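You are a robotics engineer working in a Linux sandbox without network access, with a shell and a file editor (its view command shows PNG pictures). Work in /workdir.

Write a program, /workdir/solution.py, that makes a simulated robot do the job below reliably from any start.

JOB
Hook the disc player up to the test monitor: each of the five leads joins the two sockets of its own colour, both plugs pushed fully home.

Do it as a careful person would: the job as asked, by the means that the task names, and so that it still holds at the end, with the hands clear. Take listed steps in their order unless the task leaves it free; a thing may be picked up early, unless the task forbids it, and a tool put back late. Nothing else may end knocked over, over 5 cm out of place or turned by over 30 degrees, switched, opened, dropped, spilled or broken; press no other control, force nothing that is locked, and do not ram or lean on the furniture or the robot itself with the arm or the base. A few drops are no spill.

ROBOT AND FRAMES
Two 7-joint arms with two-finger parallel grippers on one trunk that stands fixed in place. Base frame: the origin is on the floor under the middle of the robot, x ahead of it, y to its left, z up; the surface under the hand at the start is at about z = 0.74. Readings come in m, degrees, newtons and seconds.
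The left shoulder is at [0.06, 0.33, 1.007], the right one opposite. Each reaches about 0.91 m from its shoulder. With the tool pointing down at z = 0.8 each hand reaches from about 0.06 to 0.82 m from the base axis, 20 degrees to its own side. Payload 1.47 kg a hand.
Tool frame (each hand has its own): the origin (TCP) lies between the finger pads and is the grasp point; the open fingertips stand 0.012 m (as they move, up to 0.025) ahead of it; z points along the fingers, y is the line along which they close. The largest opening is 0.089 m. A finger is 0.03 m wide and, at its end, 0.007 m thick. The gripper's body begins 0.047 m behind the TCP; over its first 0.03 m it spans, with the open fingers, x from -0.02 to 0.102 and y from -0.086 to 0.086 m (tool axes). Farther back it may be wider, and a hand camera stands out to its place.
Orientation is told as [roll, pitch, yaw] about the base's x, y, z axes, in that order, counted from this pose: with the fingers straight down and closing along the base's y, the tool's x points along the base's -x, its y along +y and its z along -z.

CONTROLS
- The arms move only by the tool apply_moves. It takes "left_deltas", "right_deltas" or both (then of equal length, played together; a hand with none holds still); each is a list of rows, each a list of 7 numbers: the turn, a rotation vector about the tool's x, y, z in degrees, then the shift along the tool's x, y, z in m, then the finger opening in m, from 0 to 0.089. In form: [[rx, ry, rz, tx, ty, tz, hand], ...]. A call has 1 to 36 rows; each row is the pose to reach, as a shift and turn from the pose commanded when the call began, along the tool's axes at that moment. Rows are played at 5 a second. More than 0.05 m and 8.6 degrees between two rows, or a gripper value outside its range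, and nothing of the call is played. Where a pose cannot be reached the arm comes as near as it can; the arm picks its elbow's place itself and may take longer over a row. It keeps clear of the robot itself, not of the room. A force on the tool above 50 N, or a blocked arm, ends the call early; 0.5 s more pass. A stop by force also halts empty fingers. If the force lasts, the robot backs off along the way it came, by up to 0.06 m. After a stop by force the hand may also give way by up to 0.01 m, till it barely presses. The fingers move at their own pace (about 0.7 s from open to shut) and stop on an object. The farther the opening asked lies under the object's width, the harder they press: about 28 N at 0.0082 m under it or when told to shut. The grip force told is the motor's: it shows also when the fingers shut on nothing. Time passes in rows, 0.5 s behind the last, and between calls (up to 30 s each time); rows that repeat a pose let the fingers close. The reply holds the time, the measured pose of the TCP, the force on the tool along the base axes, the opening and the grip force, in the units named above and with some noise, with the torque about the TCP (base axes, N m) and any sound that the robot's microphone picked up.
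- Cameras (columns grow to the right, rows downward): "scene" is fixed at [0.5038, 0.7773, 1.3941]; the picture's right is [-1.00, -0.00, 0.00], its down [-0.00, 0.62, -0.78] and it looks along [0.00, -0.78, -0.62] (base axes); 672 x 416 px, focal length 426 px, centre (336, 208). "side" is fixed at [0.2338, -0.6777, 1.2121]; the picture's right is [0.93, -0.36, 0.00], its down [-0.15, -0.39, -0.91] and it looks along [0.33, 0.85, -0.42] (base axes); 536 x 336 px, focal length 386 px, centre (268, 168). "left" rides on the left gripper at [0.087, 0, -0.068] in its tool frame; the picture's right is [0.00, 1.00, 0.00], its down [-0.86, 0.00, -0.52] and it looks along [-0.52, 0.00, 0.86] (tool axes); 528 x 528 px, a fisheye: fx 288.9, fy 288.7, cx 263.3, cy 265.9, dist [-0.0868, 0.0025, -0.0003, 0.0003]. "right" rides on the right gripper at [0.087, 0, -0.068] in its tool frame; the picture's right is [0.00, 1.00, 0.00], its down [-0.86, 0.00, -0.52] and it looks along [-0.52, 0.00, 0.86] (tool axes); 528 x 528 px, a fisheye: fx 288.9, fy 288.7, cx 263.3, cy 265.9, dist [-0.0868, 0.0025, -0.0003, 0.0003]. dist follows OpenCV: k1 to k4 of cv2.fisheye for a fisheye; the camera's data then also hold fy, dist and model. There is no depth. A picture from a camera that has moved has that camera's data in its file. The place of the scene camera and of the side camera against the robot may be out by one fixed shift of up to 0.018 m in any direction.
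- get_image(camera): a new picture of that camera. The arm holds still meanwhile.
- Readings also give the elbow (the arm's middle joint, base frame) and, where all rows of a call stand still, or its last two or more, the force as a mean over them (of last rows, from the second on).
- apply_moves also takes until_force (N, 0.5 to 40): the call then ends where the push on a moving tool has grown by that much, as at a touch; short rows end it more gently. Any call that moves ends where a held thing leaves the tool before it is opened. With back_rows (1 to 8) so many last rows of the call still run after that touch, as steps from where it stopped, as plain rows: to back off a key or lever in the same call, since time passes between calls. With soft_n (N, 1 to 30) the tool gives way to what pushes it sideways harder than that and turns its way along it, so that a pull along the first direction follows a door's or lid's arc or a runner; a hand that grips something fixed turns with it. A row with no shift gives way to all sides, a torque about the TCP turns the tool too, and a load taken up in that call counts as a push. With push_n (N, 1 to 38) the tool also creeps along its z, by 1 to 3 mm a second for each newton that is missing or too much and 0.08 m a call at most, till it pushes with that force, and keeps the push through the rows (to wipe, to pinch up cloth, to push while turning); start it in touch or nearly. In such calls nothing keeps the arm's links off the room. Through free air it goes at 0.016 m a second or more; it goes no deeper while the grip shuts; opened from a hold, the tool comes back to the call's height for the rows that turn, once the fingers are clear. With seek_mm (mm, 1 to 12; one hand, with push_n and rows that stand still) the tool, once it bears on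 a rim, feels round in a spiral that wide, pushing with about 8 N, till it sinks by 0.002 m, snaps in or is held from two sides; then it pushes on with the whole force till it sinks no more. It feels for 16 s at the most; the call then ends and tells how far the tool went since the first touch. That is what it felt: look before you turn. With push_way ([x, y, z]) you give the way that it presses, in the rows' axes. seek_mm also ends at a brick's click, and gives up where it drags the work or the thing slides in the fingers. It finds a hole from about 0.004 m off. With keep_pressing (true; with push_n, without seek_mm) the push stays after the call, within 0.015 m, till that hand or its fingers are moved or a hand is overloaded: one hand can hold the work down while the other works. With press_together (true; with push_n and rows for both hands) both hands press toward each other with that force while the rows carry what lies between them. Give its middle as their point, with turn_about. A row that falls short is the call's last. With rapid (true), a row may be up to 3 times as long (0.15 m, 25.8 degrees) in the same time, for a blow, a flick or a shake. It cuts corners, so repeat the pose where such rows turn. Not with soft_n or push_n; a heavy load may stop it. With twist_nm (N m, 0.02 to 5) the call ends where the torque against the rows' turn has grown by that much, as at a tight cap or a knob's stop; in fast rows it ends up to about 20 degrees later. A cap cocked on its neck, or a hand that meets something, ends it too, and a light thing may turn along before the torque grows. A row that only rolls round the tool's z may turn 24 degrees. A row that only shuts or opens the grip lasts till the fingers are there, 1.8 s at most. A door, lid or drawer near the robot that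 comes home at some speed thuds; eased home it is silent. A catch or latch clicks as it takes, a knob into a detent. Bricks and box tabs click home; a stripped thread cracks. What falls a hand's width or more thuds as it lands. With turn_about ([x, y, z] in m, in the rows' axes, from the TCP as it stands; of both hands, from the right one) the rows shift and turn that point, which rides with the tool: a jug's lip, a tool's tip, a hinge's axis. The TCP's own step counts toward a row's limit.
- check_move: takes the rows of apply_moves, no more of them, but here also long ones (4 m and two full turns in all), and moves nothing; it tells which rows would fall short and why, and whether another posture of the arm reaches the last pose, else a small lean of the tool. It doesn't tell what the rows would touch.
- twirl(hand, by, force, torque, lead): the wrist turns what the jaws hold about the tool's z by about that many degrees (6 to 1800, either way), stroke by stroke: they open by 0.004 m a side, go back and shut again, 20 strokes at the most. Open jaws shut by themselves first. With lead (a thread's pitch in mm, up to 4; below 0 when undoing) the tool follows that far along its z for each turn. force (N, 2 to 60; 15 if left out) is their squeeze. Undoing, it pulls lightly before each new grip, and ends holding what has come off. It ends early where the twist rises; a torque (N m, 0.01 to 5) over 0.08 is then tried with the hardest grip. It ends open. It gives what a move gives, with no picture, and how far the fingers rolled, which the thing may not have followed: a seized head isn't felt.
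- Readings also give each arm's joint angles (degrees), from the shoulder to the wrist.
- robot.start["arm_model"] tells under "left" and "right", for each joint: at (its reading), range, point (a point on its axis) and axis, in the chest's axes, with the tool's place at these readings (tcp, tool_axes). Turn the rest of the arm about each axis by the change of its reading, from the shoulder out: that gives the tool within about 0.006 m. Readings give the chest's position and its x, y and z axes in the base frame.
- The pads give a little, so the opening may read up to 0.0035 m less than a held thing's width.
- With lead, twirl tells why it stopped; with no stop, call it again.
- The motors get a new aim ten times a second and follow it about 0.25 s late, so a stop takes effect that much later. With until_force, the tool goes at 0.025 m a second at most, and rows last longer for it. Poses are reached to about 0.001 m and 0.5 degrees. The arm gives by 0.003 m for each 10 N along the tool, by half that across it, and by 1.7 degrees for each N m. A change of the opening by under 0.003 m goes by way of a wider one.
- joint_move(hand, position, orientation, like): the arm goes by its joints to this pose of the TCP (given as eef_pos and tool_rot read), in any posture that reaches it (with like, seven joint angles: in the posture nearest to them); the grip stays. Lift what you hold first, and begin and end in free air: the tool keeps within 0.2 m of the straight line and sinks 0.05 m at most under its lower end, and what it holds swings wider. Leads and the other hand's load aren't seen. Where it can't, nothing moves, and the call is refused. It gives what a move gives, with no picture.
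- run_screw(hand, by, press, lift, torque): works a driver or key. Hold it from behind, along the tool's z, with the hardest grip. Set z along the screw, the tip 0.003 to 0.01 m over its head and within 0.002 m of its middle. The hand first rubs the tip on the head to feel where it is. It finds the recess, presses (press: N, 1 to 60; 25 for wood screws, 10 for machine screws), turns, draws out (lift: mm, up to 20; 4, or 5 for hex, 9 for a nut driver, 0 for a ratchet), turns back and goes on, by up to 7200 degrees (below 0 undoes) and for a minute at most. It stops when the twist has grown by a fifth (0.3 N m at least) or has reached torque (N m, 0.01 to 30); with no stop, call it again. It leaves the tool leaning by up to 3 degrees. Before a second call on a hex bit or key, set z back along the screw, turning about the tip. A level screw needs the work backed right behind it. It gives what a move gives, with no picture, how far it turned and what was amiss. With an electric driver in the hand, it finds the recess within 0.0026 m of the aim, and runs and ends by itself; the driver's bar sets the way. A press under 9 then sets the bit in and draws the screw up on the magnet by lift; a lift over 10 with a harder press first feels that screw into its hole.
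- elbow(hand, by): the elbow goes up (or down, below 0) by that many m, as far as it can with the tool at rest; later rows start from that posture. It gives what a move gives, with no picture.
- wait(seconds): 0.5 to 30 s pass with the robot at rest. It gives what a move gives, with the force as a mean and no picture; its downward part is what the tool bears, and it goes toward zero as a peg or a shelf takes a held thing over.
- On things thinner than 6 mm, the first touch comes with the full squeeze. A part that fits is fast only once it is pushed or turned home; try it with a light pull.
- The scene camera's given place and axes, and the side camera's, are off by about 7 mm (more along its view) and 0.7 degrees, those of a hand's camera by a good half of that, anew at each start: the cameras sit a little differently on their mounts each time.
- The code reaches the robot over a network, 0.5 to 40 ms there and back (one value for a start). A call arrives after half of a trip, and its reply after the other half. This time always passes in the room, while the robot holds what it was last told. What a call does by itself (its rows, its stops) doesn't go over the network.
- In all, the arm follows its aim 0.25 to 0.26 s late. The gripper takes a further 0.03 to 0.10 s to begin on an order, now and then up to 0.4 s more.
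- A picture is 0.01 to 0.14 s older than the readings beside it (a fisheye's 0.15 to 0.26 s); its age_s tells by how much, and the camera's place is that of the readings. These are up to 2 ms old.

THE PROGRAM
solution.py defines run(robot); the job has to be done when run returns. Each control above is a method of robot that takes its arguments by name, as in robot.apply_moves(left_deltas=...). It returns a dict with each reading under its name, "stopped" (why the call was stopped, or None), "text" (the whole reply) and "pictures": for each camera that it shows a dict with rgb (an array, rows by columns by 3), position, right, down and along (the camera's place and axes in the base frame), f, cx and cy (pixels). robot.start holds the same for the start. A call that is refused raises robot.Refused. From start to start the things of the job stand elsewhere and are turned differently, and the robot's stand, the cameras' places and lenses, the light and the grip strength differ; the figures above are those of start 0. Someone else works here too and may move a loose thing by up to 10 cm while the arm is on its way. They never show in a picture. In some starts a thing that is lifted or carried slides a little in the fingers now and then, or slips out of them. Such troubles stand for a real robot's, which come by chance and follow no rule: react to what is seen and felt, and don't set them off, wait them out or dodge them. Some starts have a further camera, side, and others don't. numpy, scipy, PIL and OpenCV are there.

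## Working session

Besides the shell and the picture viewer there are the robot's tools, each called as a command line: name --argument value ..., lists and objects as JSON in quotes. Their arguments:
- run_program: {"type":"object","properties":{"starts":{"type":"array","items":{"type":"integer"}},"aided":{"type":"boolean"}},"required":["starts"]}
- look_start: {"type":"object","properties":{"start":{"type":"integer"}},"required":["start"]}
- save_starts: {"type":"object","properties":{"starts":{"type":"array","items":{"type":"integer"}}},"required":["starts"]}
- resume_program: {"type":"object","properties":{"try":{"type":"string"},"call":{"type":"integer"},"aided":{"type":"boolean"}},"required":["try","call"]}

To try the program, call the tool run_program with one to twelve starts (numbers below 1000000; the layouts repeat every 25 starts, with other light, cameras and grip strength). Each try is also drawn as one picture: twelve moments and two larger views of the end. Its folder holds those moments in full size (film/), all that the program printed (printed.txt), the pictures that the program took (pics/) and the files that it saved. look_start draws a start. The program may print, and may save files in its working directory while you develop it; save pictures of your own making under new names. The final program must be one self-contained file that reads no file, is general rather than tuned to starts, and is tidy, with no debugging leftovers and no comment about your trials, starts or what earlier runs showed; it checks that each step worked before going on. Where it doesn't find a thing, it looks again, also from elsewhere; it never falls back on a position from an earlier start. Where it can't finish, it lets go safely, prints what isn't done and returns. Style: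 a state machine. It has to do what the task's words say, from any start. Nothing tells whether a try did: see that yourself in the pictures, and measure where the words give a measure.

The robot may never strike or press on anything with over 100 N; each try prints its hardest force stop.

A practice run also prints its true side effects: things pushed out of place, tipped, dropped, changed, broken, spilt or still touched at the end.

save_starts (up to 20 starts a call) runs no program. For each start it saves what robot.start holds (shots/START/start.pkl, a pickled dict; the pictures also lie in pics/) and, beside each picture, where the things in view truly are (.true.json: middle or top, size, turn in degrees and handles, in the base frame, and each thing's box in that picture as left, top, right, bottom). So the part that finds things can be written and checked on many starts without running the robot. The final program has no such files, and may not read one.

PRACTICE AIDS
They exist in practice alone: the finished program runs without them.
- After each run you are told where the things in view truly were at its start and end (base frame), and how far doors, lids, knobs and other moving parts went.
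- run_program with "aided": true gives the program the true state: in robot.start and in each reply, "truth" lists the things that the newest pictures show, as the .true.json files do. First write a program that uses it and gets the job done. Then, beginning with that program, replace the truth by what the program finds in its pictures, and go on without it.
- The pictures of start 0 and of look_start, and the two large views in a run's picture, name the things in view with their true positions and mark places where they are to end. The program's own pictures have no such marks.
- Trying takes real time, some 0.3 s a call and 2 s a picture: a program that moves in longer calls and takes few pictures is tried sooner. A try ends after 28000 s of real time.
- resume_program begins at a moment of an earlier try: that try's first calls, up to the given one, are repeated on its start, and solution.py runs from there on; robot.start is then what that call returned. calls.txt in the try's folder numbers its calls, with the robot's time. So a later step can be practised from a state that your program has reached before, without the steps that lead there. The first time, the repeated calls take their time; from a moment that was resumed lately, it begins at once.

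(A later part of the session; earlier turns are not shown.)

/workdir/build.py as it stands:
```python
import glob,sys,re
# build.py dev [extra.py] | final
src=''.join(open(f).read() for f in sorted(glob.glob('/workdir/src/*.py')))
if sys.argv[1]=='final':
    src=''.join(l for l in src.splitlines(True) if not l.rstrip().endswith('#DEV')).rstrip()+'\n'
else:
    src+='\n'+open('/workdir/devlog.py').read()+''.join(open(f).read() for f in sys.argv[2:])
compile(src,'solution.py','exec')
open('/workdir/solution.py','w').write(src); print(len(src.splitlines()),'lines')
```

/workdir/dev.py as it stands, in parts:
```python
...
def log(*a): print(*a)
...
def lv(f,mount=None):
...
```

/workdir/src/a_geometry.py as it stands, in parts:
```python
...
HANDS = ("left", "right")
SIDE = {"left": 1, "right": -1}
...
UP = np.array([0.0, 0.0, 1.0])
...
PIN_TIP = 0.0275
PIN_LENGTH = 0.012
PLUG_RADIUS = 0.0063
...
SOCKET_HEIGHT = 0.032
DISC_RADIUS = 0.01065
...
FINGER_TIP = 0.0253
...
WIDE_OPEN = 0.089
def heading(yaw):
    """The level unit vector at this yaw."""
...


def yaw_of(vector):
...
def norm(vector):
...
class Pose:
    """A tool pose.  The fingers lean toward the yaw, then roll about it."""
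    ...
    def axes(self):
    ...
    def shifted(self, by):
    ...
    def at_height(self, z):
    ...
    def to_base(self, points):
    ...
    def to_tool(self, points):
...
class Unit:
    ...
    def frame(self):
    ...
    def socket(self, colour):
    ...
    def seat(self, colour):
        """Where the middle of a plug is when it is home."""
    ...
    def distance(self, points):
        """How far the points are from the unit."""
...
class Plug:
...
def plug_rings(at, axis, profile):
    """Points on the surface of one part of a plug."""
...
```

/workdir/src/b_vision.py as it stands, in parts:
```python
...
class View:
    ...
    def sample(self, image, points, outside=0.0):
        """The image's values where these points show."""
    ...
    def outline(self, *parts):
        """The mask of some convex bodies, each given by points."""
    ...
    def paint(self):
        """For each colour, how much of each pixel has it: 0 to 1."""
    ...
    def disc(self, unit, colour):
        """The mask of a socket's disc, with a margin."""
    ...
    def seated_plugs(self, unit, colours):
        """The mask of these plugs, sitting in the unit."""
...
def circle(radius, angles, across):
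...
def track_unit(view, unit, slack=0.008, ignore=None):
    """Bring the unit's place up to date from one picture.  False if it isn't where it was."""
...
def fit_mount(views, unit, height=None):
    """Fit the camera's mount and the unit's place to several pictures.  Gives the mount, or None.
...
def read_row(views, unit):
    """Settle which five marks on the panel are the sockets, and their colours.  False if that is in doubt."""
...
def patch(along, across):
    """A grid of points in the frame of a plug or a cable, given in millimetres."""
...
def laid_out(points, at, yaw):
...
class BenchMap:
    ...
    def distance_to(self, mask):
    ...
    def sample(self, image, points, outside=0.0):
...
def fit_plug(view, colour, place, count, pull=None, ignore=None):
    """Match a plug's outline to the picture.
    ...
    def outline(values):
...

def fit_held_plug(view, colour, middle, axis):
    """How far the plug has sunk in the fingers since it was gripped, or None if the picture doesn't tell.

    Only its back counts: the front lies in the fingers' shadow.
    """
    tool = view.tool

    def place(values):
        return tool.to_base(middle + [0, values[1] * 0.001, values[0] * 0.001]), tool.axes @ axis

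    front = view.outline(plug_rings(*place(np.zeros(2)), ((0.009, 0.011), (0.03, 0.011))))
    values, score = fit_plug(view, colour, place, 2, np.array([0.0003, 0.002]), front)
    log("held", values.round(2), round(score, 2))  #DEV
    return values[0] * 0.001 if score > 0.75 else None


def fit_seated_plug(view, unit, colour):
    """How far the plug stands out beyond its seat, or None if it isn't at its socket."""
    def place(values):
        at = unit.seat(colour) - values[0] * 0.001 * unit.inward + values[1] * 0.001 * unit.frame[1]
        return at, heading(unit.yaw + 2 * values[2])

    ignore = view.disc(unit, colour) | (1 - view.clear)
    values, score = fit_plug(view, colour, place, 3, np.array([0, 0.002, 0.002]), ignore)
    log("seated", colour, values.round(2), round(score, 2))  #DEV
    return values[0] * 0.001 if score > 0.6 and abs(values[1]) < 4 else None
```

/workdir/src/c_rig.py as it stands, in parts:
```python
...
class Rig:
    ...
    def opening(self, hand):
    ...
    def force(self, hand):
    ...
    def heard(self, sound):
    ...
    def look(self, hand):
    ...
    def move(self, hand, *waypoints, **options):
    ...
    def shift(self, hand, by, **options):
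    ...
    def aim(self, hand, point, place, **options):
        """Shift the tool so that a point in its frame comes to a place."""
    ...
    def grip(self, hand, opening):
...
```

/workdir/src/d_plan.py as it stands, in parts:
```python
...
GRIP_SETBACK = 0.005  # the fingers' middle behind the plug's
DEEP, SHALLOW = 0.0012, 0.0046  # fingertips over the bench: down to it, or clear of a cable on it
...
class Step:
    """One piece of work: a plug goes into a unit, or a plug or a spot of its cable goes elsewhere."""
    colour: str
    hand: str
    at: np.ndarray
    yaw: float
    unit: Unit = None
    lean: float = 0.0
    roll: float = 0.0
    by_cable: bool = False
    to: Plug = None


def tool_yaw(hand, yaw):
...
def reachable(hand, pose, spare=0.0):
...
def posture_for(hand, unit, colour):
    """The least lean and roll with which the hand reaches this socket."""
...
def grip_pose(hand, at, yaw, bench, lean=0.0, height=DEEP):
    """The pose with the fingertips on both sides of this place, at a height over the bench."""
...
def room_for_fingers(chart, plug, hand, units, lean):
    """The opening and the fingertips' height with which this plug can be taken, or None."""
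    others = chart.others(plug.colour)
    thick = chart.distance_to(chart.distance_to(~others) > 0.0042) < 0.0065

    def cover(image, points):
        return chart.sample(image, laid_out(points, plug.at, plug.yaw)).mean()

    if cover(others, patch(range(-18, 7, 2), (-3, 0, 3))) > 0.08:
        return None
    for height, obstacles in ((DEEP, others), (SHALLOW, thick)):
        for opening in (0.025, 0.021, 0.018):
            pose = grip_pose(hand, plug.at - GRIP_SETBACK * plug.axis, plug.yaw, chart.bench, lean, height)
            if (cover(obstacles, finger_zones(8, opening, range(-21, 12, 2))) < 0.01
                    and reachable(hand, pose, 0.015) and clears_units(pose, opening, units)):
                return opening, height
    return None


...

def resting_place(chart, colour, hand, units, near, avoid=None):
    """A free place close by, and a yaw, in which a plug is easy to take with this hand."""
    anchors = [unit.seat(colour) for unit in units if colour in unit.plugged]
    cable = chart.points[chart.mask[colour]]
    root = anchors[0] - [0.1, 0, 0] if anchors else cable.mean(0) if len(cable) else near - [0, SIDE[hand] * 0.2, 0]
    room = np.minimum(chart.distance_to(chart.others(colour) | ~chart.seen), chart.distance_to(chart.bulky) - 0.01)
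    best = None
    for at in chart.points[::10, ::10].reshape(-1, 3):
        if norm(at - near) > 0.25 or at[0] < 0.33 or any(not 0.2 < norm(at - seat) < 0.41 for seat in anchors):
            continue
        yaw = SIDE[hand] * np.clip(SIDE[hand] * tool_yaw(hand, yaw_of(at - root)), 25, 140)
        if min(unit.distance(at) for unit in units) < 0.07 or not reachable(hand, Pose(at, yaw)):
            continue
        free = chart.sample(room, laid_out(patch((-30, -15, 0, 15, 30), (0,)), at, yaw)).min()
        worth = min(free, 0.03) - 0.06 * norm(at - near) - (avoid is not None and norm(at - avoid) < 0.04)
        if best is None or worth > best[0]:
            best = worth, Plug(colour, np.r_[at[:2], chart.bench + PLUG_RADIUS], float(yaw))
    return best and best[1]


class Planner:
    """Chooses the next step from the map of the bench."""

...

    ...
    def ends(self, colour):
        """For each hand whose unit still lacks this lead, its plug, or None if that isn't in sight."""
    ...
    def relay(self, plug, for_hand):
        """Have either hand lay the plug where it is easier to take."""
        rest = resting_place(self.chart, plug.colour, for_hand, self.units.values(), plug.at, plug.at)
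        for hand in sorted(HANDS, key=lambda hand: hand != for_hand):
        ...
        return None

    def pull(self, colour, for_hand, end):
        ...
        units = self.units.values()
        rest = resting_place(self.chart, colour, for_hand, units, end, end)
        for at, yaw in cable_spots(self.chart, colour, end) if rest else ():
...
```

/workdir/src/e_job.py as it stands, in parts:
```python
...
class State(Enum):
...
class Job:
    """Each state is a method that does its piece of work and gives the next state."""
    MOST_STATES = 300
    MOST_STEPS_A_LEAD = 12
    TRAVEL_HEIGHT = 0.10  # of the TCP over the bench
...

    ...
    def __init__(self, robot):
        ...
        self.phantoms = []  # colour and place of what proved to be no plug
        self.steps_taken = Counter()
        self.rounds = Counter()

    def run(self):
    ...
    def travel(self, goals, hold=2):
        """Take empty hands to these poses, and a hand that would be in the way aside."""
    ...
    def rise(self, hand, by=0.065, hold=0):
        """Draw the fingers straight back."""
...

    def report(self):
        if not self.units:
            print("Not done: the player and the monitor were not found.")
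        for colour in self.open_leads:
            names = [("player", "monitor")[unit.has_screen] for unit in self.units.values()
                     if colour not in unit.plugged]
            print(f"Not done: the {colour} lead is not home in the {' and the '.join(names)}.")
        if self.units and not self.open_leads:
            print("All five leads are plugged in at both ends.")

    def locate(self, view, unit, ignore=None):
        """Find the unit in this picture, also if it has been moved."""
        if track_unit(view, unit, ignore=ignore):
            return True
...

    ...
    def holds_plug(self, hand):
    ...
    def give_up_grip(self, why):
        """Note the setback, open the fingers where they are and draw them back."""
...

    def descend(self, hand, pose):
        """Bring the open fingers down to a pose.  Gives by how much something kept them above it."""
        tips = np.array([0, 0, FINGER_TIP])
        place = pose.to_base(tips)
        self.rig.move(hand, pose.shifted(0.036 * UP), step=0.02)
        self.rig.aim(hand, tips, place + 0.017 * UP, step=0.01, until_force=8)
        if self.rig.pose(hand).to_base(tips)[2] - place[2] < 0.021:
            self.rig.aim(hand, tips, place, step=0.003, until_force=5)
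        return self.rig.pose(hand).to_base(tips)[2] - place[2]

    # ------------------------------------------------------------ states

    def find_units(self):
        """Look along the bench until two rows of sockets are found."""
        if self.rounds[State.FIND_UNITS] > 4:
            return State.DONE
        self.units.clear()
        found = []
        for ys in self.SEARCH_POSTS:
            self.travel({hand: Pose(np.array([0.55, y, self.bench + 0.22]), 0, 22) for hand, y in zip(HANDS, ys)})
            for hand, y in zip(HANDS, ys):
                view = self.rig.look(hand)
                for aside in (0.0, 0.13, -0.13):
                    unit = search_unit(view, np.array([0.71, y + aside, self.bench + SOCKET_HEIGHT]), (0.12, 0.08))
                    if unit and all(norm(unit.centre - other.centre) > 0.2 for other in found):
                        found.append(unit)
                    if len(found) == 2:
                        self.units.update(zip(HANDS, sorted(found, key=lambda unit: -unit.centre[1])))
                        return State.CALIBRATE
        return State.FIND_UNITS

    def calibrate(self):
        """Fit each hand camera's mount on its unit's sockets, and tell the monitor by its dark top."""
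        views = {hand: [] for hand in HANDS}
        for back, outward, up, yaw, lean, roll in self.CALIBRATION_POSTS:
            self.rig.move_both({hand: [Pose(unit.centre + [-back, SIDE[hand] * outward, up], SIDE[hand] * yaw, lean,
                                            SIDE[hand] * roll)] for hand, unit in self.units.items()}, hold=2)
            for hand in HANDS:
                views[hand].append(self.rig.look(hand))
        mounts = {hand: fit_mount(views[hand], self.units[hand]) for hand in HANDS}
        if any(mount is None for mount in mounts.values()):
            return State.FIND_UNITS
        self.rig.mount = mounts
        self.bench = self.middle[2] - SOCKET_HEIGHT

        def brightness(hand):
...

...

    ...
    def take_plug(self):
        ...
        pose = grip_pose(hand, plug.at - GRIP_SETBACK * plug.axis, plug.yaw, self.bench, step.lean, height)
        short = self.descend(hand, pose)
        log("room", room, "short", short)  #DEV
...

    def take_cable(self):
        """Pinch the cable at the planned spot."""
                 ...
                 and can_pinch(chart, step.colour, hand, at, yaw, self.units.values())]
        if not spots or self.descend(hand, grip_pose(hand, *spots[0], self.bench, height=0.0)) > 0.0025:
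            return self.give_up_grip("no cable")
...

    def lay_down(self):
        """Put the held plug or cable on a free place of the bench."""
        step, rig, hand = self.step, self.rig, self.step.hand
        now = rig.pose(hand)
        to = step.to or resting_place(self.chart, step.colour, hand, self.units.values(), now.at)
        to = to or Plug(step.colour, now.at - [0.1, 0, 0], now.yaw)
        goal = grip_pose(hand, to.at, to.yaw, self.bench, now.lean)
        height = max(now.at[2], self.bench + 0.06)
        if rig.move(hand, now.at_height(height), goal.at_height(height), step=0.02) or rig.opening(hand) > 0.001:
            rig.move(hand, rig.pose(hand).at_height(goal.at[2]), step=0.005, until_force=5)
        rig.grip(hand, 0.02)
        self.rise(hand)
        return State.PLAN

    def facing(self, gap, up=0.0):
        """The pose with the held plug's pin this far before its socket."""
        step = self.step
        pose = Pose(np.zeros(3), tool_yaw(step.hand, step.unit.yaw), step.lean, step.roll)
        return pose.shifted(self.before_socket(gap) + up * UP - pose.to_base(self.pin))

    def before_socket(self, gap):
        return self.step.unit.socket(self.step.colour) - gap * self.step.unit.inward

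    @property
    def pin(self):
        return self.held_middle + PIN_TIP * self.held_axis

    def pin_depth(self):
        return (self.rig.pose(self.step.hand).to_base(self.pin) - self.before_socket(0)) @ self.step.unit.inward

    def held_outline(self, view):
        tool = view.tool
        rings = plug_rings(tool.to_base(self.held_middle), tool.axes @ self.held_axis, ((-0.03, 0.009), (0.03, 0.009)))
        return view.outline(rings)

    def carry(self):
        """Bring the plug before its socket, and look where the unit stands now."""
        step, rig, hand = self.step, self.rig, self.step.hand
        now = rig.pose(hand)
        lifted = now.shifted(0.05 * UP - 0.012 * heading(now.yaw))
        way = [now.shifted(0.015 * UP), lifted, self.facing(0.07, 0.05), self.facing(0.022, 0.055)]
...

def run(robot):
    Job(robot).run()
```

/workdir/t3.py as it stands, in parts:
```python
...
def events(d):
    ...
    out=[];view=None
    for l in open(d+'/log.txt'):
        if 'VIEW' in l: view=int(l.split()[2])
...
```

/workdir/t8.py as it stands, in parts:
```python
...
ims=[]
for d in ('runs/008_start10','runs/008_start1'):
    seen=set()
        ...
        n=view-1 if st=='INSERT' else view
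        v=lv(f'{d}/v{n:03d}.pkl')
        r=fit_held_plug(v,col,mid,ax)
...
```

View /workdir/v/a.png

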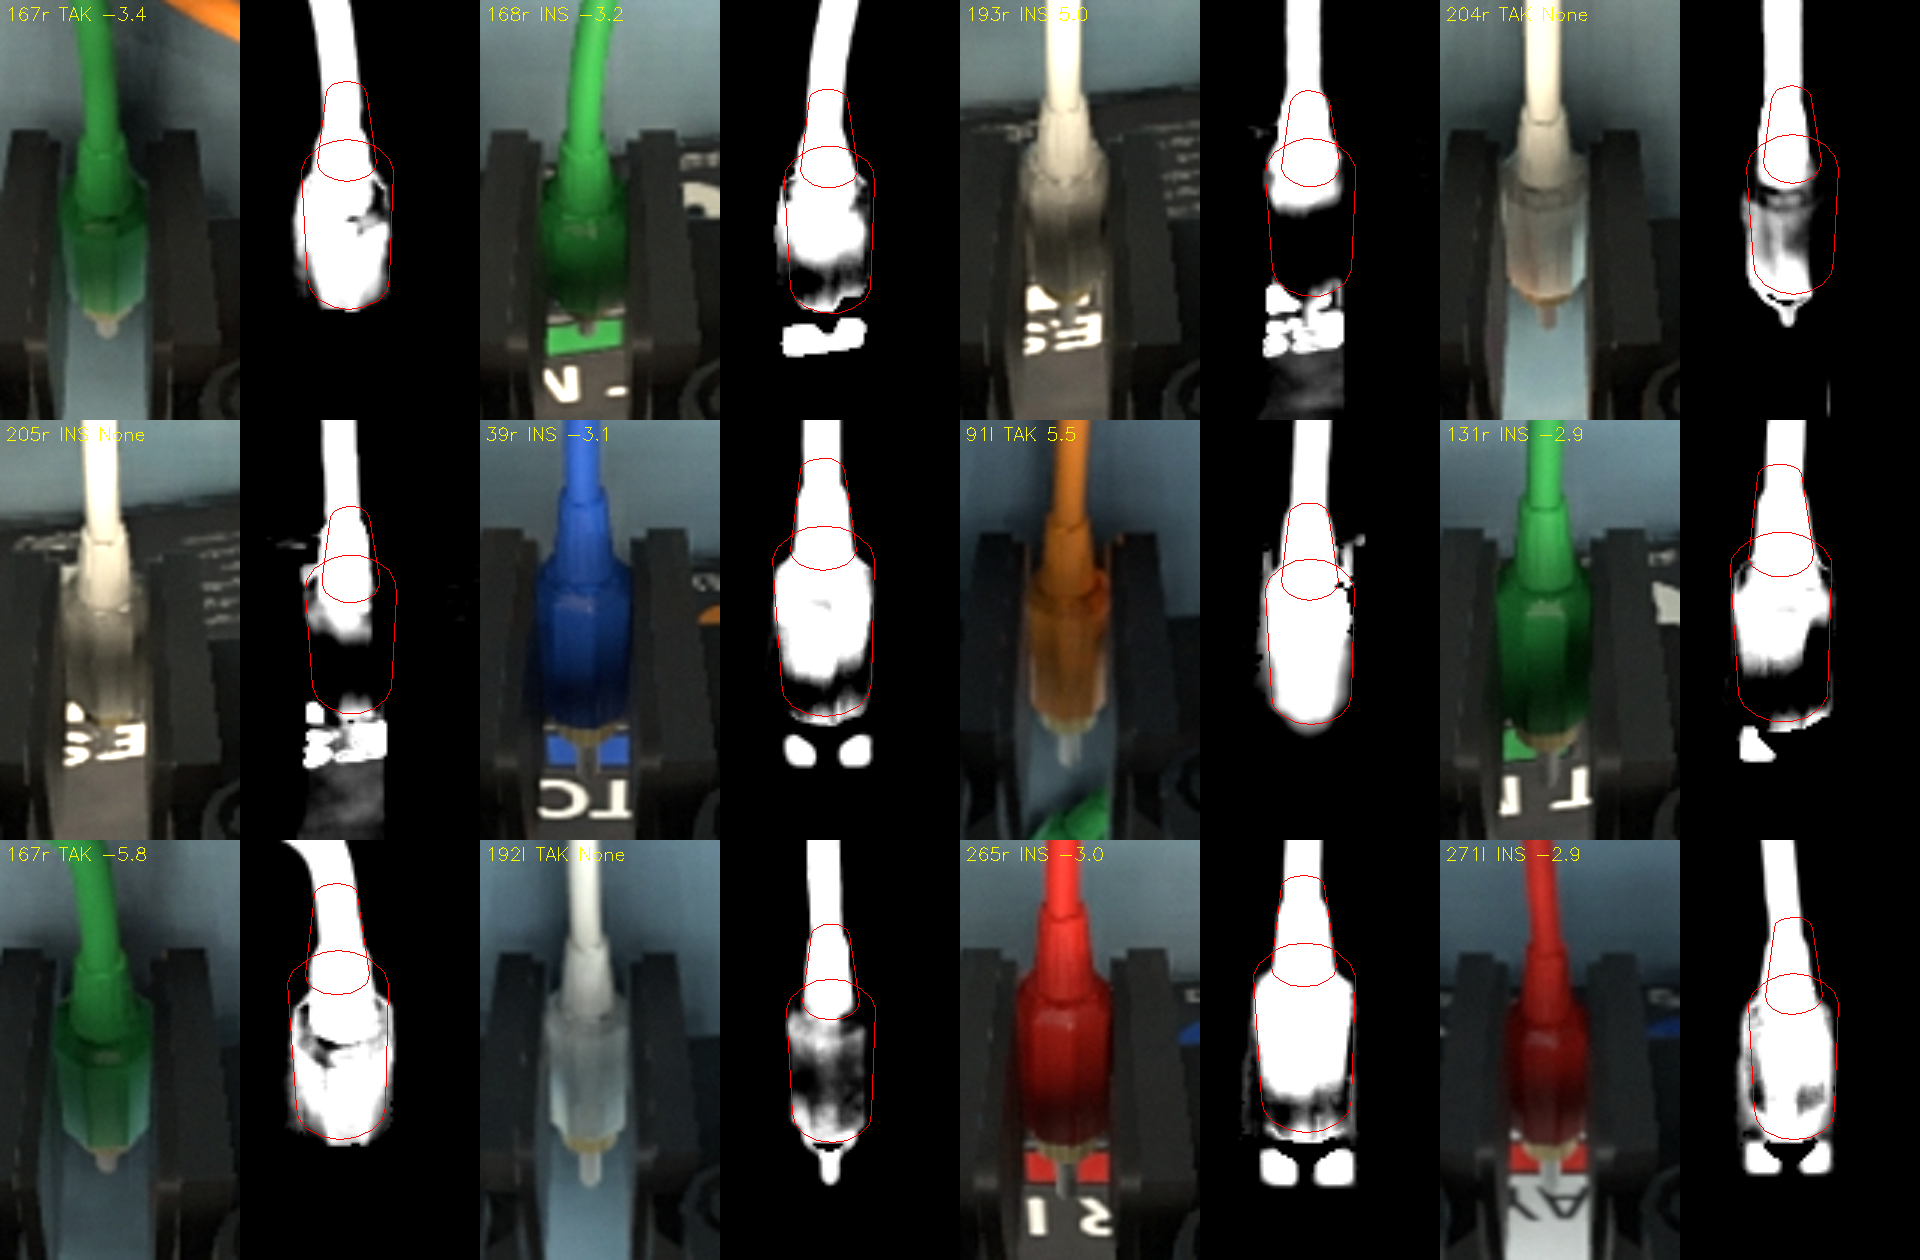

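```bash
cd /workdir; python3 - <<'E'
s=open('src/b_vision.py').read()
a=s.index("def fit_held_plug"); b=s.index("def fit_seated_plug")
s=s[:a]+s[b:]
a=s.index("def fit_seated_plug")
s=s[:a]+'''def fit_seated_plug(view, unit, colour):
    """How far the plug stands out beyond its seat, or None if the picture doesn't tell."""
    def place(values):
        at = unit.seat(colour) - values[0] * 0.001 * unit.inward + values[1] * 0.001 * unit.frame[1]
        return at, heading(unit.yaw + 2 * values[2])

    ignore = view.disc(unit, colour) | (1 - view.clear)
    values, score = fit_plug(view, colour, place, 3, np.array([0, 0.002, 0.002]), ignore)
    log("seated", colour, values.round(2), round(score, 2))  #DEV
    return values[0] * 0.001 if score > 0.75 and abs(values[1]) < 3 else None


def socket_is_empty(view, unit, colour):
    """Whether the part of the disc's rim shows that a plug would hide."""
    spokes = circle(1.0, np.arange(0, 360, 10), unit.frame[1])
    inside, outside = (unit.socket(colour) + (DISC_RADIUS + step) * spokes for step in (-0.0025, 0.003))
    plug = view.seated_plugs(unit, [colour]) * view.clear
    hidden = (view.sample(plug, inside) > 0.99) & (view.sample(plug, outside) > 0.99)
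    shows = view.sample(view.value, inside[hidden]) > 1.45 * view.sample(view.value, outside[hidden]) + 6
    log("empty?", colour, int(shows.sum()), len(shows))  #DEV
    return len(shows) >= 3 and shows.mean() > 0.7


'''
open('src/b_vision.py','w').write(s)

s=open('src/d_plan.py').read()
s=s.replace('''    others = chart.others(plug.colour)
    thick =''','''    aside = np.abs((chart.points - plug.at) @ heading(plug.yaw + 90)) > 0.013
    others = chart.others(plug.colour) | (chart.mask[plug.colour] & aside)
    thick =''')
a=s.index("def resting_place"); b=s.index("class Planner")
s=s[:a]+'''def resting_place(chart, colour, hand, units, end):
    """A free place near an end of the lead, and a yaw, in which its plug is easy to take with this hand."""
    seats = [unit.seat(colour) for unit in units if colour in unit.plugged]
    cable = chart.points[chart.mask[colour]]
    far_end = seats[0] if seats else cable[np.argmax(np.linalg.norm(cable - end, axis=1))]
    span = (0.25, 0.41) if seats else (min(norm(end - far_end), 0.42) - 0.04, 1.0)
    root = far_end - [0.1, 0, 0] if seats else cable.mean(0)
    stays = chart.mask[colour] & (np.linalg.norm(chart.points - end, axis=-1) > 0.18)
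    room = np.minimum(chart.distance_to(chart.others(colour) | stays | ~chart.seen),
                      chart.distance_to(chart.bulky) - 0.01)
    best = None
    for at in chart.points[::10, ::10].reshape(-1, 3):
        if not (0.04 < norm(at - end) < 0.25 and at[0] > 0.33 and span[0] < norm(at - far_end) < span[1]):
            continue
        yaw = SIDE[hand] * np.clip(SIDE[hand] * tool_yaw(hand, yaw_of(at - root)), 25, 140)
        if min(unit.distance(at) for unit in units) < 0.07 or not reachable(hand, Pose(at, yaw)):
            continue
        free = chart.sample(room, laid_out(patch((-30, -15, 0, 15, 30), (0,)), at, yaw)).min()
        worth = min(free, 0.03) - 0.06 * norm(at - end)
        if best is None or worth > best[0]:
            best = worth, Plug(colour, np.r_[at[:2], chart.bench + PLUG_RADIUS], float(yaw))
    return best and best[1]


'''+s[b:]
s=s.replace("self.units.values(), plug.at, plug.at)","self.units.values(), plug.at)").replace("units, end, end)","units, end)")
s=s.replace("    to: Plug = None\n","    to: Plug = None\n    tries: int = 0\n")
open('src/d_plan.py','w').write(s)

s=open('src/e_job.py').read()
s=s.replace("MOST_STEPS_A_LEAD = 12","MOST_STEPS_A_LEAD = 9\n    MOST_RESEATS = 3\n    HOME_WITHIN = 0.0015")
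s=s.replace('''        self.steps_taken = Counter()
''','''        self.proud = {}  # for a hand and a colour, how far that plug was last seen to stand out
        self.steps_taken = Counter()
        self.reseats = Counter()
''')
a=s.index("    def descend"); b=s.index("    # ------------------------------------------------------------ states")
s=s[:a]+'''    def descend(self, hand, pose):
        """Bring the open fingers down to a pose, or onto a cable just over it.  False if more is in the way."""
        rig, tips = self.rig, np.array([0, 0, FINGER_TIP])
        place = pose.to_base(tips)
        above = np.r_[place[:2], max(place[2], self.bench + SHALLOW) + 0.001]
        if not (rig.move(hand, pose.shifted(0.034 * UP), step=0.02)
                and rig.aim(hand, tips, place + 0.02 * UP, step=0.005, until_force=8)
                and rig.aim(hand, tips, above, step=0.004, until_force=6)):
            return False
        rig.aim(hand, tips, place, step=0.003, hold=2)
        if rig.force(hand)[2] > 3:
            rig.shift(hand, 0.0003 * rig.force(hand)[2] * UP)
        return True

    def note_grip(self, pose, middle):
        """Remember how a plug lies in the fingers."""
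        self.held_middle = pose.to_tool(middle) * [1, 0, 1]
        self.held_axis = heading(pose.yaw) @ pose.axes

    @property
    def pin(self):
        return self.held_middle + PIN_TIP * self.held_axis

    def before_socket(self, gap):
        return self.step.unit.socket(self.step.colour) - gap * self.step.unit.inward

    def facing(self, gap, up=0.0):
        """The pose with the held plug's pin this far before its socket."""
        step = self.step
        pose = Pose(np.zeros(3), tool_yaw(step.hand, step.unit.yaw), step.lean, step.roll)
        return pose.shifted(self.before_socket(gap) + up * UP - pose.to_base(self.pin))

    def pin_depth(self):
        return (self.rig.pose(self.step.hand).to_base(self.pin) - self.before_socket(0)) @ self.step.unit.inward

    def held_outline(self, view):
        middle, axis = view.tool.to_base(self.held_middle), view.tool.axes @ self.held_axis
        return view.outline(plug_rings(middle, axis, ((-0.03, 0.009), (0.03, 0.009))))

    def shows_held_plug(self, view):
        """Whether the back of the plug shows between the fingers, in its colour."""
        line = view.tool.to_base(self.held_middle + np.outer(np.linspace(-0.03, -0.015, 8), self.held_axis))
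        return view.sample(cv2.dilate(view.paint[self.step.colour], np.ones((7, 7))), line).mean() > 0.5

    def push_home(self):
        """Push on to the snap and a little more.  Without a snap, a light pull tells if the plug is in."""
        rig, hand, inward = self.rig, self.step.hand, self.step.unit.inward
        for _ in range(4):
            if rig.heard("snap") or -rig.force(hand) @ inward > 25:
                break
            rig.shift(hand, 0.004 * inward, step=0.001)
        if not rig.heard("snap"):
            self.ease_off()
            rig.shift(hand, -0.002 * inward, step=0.001, hold=2)
            if rig.force(hand) @ inward < 2.5:
                return False
            rig.shift(hand, 0.004 * inward, step=0.001)
        rig.shift(hand, 0.0025 * inward, step=0.001)
        log("home", self.pin_depth(), rig.force(hand))  #DEV
        return True

    def ease_off(self):
        """Take the push off the plug."""
        hand, inward = self.step.hand, self.step.unit.inward
        self.rig.shift(hand, 0.00025 * min(self.rig.force(hand) @ inward, 0) * inward)

    def back_out(self, why):
        """Take the plug away from the panel, for a second look or to be put back and gripped anew."""
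        log("BACK OUT", why)  #DEV
        step = self.step
        self.rig.move(step.hand, self.rig.pose(step.hand).shifted(-0.02 * step.unit.inward), self.facing(0.03, 0.05),
                      step=0.02)
        if not self.holds_plug(step.hand):
            return self.give_up_grip("lost")
        step.tries += 1
        return State.CARRY if step.tries < 2 else State.LAY_DOWN

    def inspect(self, view, hand, colours):
        """Note how far these plugs stand out, and strike off those that are gone.  Gives those in doubt."""
        unit = self.units[hand]
        if not self.locate(view, unit):
            return list(colours)
        doubts = []
        for colour in list(colours):
            proud = fit_seated_plug(view, unit, colour)
            if socket_is_empty(view, unit, colour):
                unit.plugged.discard(colour)
                self.proud.pop((hand, colour), None)
            elif proud is None:
                doubts.append(colour)
            else:
                self.proud[hand, colour] = proud
        return doubts

    def reseat_or(self, state):
        """Go and push a plug again that stands out, if there is one."""
        for (hand, colour), proud in self.proud.items():
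            if proud > self.HOME_WITHIN and self.reseats[hand, colour] < self.MOST_RESEATS:
                self.reseats[hand, colour] += 1
                unit = self.units[hand]
                self.step = Step(colour, hand, unit.seat(colour), unit.yaw, unit, *posture_for(hand, unit, colour))
                return State.RESEAT
        return state

'''+s[b:]
s=s.replace('''        mounts = {hand: fit_mount(views[hand], self.units[hand]) for hand in HANDS}
        if any(mount is None for mount in mounts.values()):
            return State.FIND_UNITS
        self.rig.mount = mounts
        self.bench = self.middle[2] - SOCKET_HEIGHT
''','''        if not all(fit_mount(views[hand], unit) is not None and read_row(views[hand], unit)
                   for hand, unit in self.units.items()):
            return State.FIND_UNITS
        height = self.middle[2]
        mounts = {hand: fit_mount(views[hand], unit, height) for hand, unit in self.units.items()}
        if any(mount is None for mount in mounts.values()):
            return State.FIND_UNITS
        self.rig.mount, self.bench = mounts, height - SOCKET_HEIGHT
''')
a=s.index("        short = self.descend(hand, pose)"); b=s.index("    def take_cable")
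s=s[:a]+'''        log("room", room)  #DEV
        if not self.descend(hand, pose):
            return self.give_up_grip("blocked")
        rig.grip(hand, 0.0)
        if not self.holds_plug(hand):
            return self.give_up_grip("width")
        self.note_grip(rig.pose(hand), plug.at)
        return State.CARRY if step.unit else State.LAY_DOWN

'''+s[b:]
s=s.replace("if not spots or self.descend(hand, grip_pose(hand, *spots[0], self.bench, height=0.0)) > 0.0025:","if not spots or not self.descend(hand, grip_pose(hand, *spots[0], self.bench, height=0.0)):")
a=s.index("    def lay_down"); b=s.index("def run(robot)")
s=s[:a]+'''    def lay_down(self):
        """Put the held plug or cable on the planned place, or back where it was taken."""
        step, rig, hand = self.step, self.rig, self.step.hand
        if step.to is None:
            self.setbacks.append((step.colour, step.at))
        to = step.to or step
        now, goal = rig.pose(hand), grip_pose(hand, to.at, to.yaw, self.bench, step.lean)
        height = max(now.at[2], self.bench + 0.06)
        if rig.move(hand, now.at_height(height), goal.at_height(height), step=0.02) or rig.opening(hand) > 0.001:
            rig.move(hand, rig.pose(hand).at_height(goal.at[2]), step=0.005, until_force=5)
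        rig.grip(hand, 0.02)
        self.rise(hand)
        return State.PLAN

    def carry(self):
        """Bring the plug over its socket, and look where the unit stands now."""
        step, rig, hand = self.step, self.rig, self.step.hand
        now = rig.pose(hand)
        lifted = now.shifted(0.05 * UP - 0.012 * heading(now.yaw))
        way = [] if step.tries else [now.shifted(0.015 * UP), lifted, self.facing(0.07, 0.06)]
        for gap, up in ((0.015, 0.07), (0.0, 0.10), (0.022, 0.055), (0.015, 0.07)):
            arrived = rig.move(hand, *way, self.facing(gap, up), step=0.025, hold=2)
            if not self.holds_plug(hand):
                return self.give_up_grip("lost")
            view, before, way = rig.look(hand), step.unit.centre, []
            if not arrived or not self.shows_held_plug(view):
                break
            if self.locate(view, step.unit, self.held_outline(view)) and norm(step.unit.centre - before) < 0.01:
                log("unit", step.unit.centre, step.unit.yaw, "by", step.unit.centre - before)  #DEV
                return State.INSERT
        return State.LAY_DOWN

    def insert(self):
        """Line the pin up with the hole, feel it go in, and push until the plug snaps home."""
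        rig, hand = self.rig, self.step.hand
        rig.move(hand, self.facing(0.016, 0.025), step=0.02)
        if not rig.move(hand, self.facing(0.012), step=0.005, until_force=8):
            return self.back_out("blocked")
        for up in (0.0, 0.004, -0.004):
            if self.pin_depth() > -0.005:
                rig.aim(hand, self.pin, self.before_socket(0.008) + up * UP, step=0.004)
            rig.aim(hand, self.pin, self.before_socket(0.003) + up * UP, step=0.003)
            log("aimed", (rig.pose(hand).to_base(self.pin) - self.before_socket(0)) @ self.step.unit.frame.T * 1000)  #DEV
            rig.aim(hand, self.pin, self.before_socket(-0.011) + up * UP, step=0.001, until_force=6)
            log("pushed", (rig.pose(hand).to_base(self.pin) - self.before_socket(0)) @ self.step.unit.frame.T * 1000)  #DEV
            if not self.holds_plug(hand):
                break
            if self.pin_depth() > 0.004:
                return State.RELEASE if self.push_home() else self.back_out("loose")
        self.step.tries += 1
        return self.back_out("missed")

    def release(self):
        """Let go, and see whether the plug sits home."""
        step, rig, hand = self.step, self.rig, self.step.hand
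        self.ease_off()
        rig.grip(hand, self.RELEASE_OPENING)
        self.rise(hand, hold=2)
        step.unit.plugged.add(step.colour)
        self.proud[hand, step.colour] = 0.0
        self.inspect(rig.look(hand), hand, [step.colour])
        return self.reseat_or(State.PLAN)

    def reseat(self):
        """Grip a plug that stands out of its socket, and push it home."""
        step, rig, hand = self.step, self.rig, self.step.hand
        self.note_grip(grip_pose(hand, -GRIP_SETBACK * heading(0), 0, -PLUG_RADIUS, step.lean), np.zeros(3))
        goal = self.facing(self.proud[hand, step.colour] - PIN_LENGTH)
        rig.asked[hand] = self.RELEASE_OPENING
        self.travel({hand: goal.shifted(-0.065 * goal.axes[:, 2])})
        rig.move(hand, goal.shifted(-0.025 * goal.axes[:, 2]), step=0.02)
        if rig.move(hand, goal, step=0.004, until_force=6):
            rig.grip(hand, 0.0)
            if self.holds_plug(hand):
                rig.shift(hand, (self.proud[hand, step.colour] + 0.005) * step.unit.inward, step=0.001)
        return State.RELEASE

    def check(self):
        """Look at every plug in its socket, from a second place where the first leaves a doubt."""
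        before = self.open_leads
        doubts = {hand: set(unit.plugged) for hand, unit in self.units.items()}
        self.rig.asked = dict.fromkeys(HANDS, WIDE_OPEN)
        for back, up in ((0.03, 0.085), (0.06, 0.11)):
            self.travel({hand: Pose(unit.centre - back * unit.inward + up * UP) for hand, unit in self.units.items()})
            doubts = {hand: colours and self.inspect(self.rig.look(hand), hand, colours)
                      for hand, colours in doubts.items()}
            if not any(doubts.values()):
                break
        again = self.open_leads != before or (self.open_leads and self.rounds[State.CHECK] < 2)
        return self.reseat_or(State.PLAN if again else State.DONE)


'''+s[b:]
a=s.index("    def report"); b=s.index("    def locate")
s=s[:a]+'''    def report(self):
        if len(self.units) < 2:
            print("Not done: the player and the monitor were not found.")
            return
        faults = [(colour, "monitor" if unit.has_screen else "player")
                  for colour in COLOURS for hand, unit in self.units.items()
                  if colour not in unit.plugged or self.proud[hand, colour] > self.HOME_WITHIN]
        for colour, name in faults:
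            print(f"Not done: the {colour} lead is not home in the {name}.")
        if not faults:
            print("All five leads are home at both ends.")

'''+s[b:]
open('src/e_job.py','w').write(s)
s=open('devlog.py').read()
s+='''
_CAP=1900
_plan=Job.plan
def _capped(s):
    if _tm.time()-_T0>_CAP or s.rig.reading['time']>620:
        print('DEV CAP'); return State.DONE
    return _plan(s)
Job.plan=_capped
_run=Job.run
def _guarded(s):
    try: _run(s)
    except Exception:
        import traceback; log(traceback.format_exc()); print(traceback.format_exc())
    print('sim',s.rig.reading['time'],'real',round(_tm.time()-_T0),dict((k.name,v) for k,v in s.rounds.items()))
Job.run=_guarded
'''
open('devlog.py','w').write(s)
E
python3 build.py dev
cat > t9.py <<'E'
from dev import *
import re
# seated / empty checks on release and carry pictures
for d in ('runs/008_start10','runs/008_start1'):
    for l in open(d+'/log.txt'):
        if 'VIEW' in l: n=int(l.split()[2])
        if l.startswith('seated'):
            v=lv(f'{d}/v{n:03d}.pkl'); u=v.units[HANDS.index(v.hand)]; c=l.split()[1]; u.plugged.add(c)
            print(n,v.hand,c,track_unit(v,u),u.plugged)
            for k in COLOURS:
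                if k in u.plugged: fit_seated_plug(v,u,k)
                socket_is_empty(v,u,k)
E
python3 t9.py | awk '{ if ($1 ~ /^[0-9]/) printf "\n"; printf "%s | ", $0}' | cut -c1-330
```

```text
1444 lines

24 left blue True {'blue'} | empty? red 6 6 | empty? orange 6 6 | empty? green 6 6 | seated blue [-0.73 -0.31  0.15] 0.96 | empty? blue 0 6 | empty? white 6 6 | 
99 left orange True {'orange', 'blue'} | empty? red 6 6 | seated orange [-0.14  0.21 -0.66] 0.96 | empty? orange 0 6 | empty? green 5 5 | seated blue [-0.83  0.57  0.74] 0.97 | empty? blue 0 6 | empty? white 7 7 | 
110 right orange True {'orange'} | empty? red 6 6 | seated orange [-0.48 -0.3   0.14] 0.97 | empty? orange 1 6 | empty? green 6 6 | empty? blue 6 6 | empty? white 6 6 | 
127 left green True {'green', 'orange', 'blue'} | empty? red 6 6 | seated orange [-1.38 -0.45 -1.08] 0.94 | empty? orange 0 6 | seated green [-0.31 -0.48  0.73] 0.97 | empty? green 1 6 | seated blue [-0.92 -0.45  0.12] 0.96 | empty? blue 0 6 | empty? white 6 6 | 
244 left red True {'red', 'green', 'orange', 'blue'} | seated red [-0.81 -0.14  0.18] 0.96 | empty? red 0 6 | seated orange [-0.73  0.13 -0.65] 0.95 | empty? orange 1 6 | seated green [0.01 0.27 0.96] 0.96 | empty? green 0 6 | seated blue [ 0.24 -0.04  0.72] 0.96 | empty? blue 0 6 | empty? white 6 6 | 
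287 right red True {'orange', 'red'} | seated red [-0.63 -0.19  0.09] 0.97 | empty? red 1 6 | seated orange [-0.77  0.27  0.62] 0.96 | empty? orange 0 6 | empty? green 6 6 | empty? blue 6 6 | empty? white 5 5 | 
94 left orange True {'orange'} | empty? red 6 6 | seated orange [ 0.01  0.11 -0.01] 0.97 | empty? orange 2 7 | empty? green 5 5 | empty? blue 7 7 | empty? white 5 5 | 
107 right orange True {'orange'} | empty? red 6 6 | seated orange [-0.32 -0.31  0.04] 0.97 | empty? orange 1 6 | empty? green 6 6 | empty? blue 7 7 | empty? white 3 6 | 
120 left green True {'orange', 'green'} | empty? red 6 6 | seated orange [-0.42 -0.55 -0.96] 0.96 | empty? orange 0 5 | seated green [ 0.2  -0.56  0.5 ] 0.97 | empty? green 1 6 | empty? blue 6 6 | empty? white 5 5 | 
273 left red True {'red', 'orange', 'green'} | seated red [-0.72 -0.09  0.26] 0.97 | empty? red 0 5 | seated orange [-0.81 -0.1  -0.58] 0.96 | empty? orange 0 6 | seated green [0.16 0.03 0.9 ] 0.96 | empty? green 0 7 | empty? blue 6 6 | empty? white 6 6 | 
```

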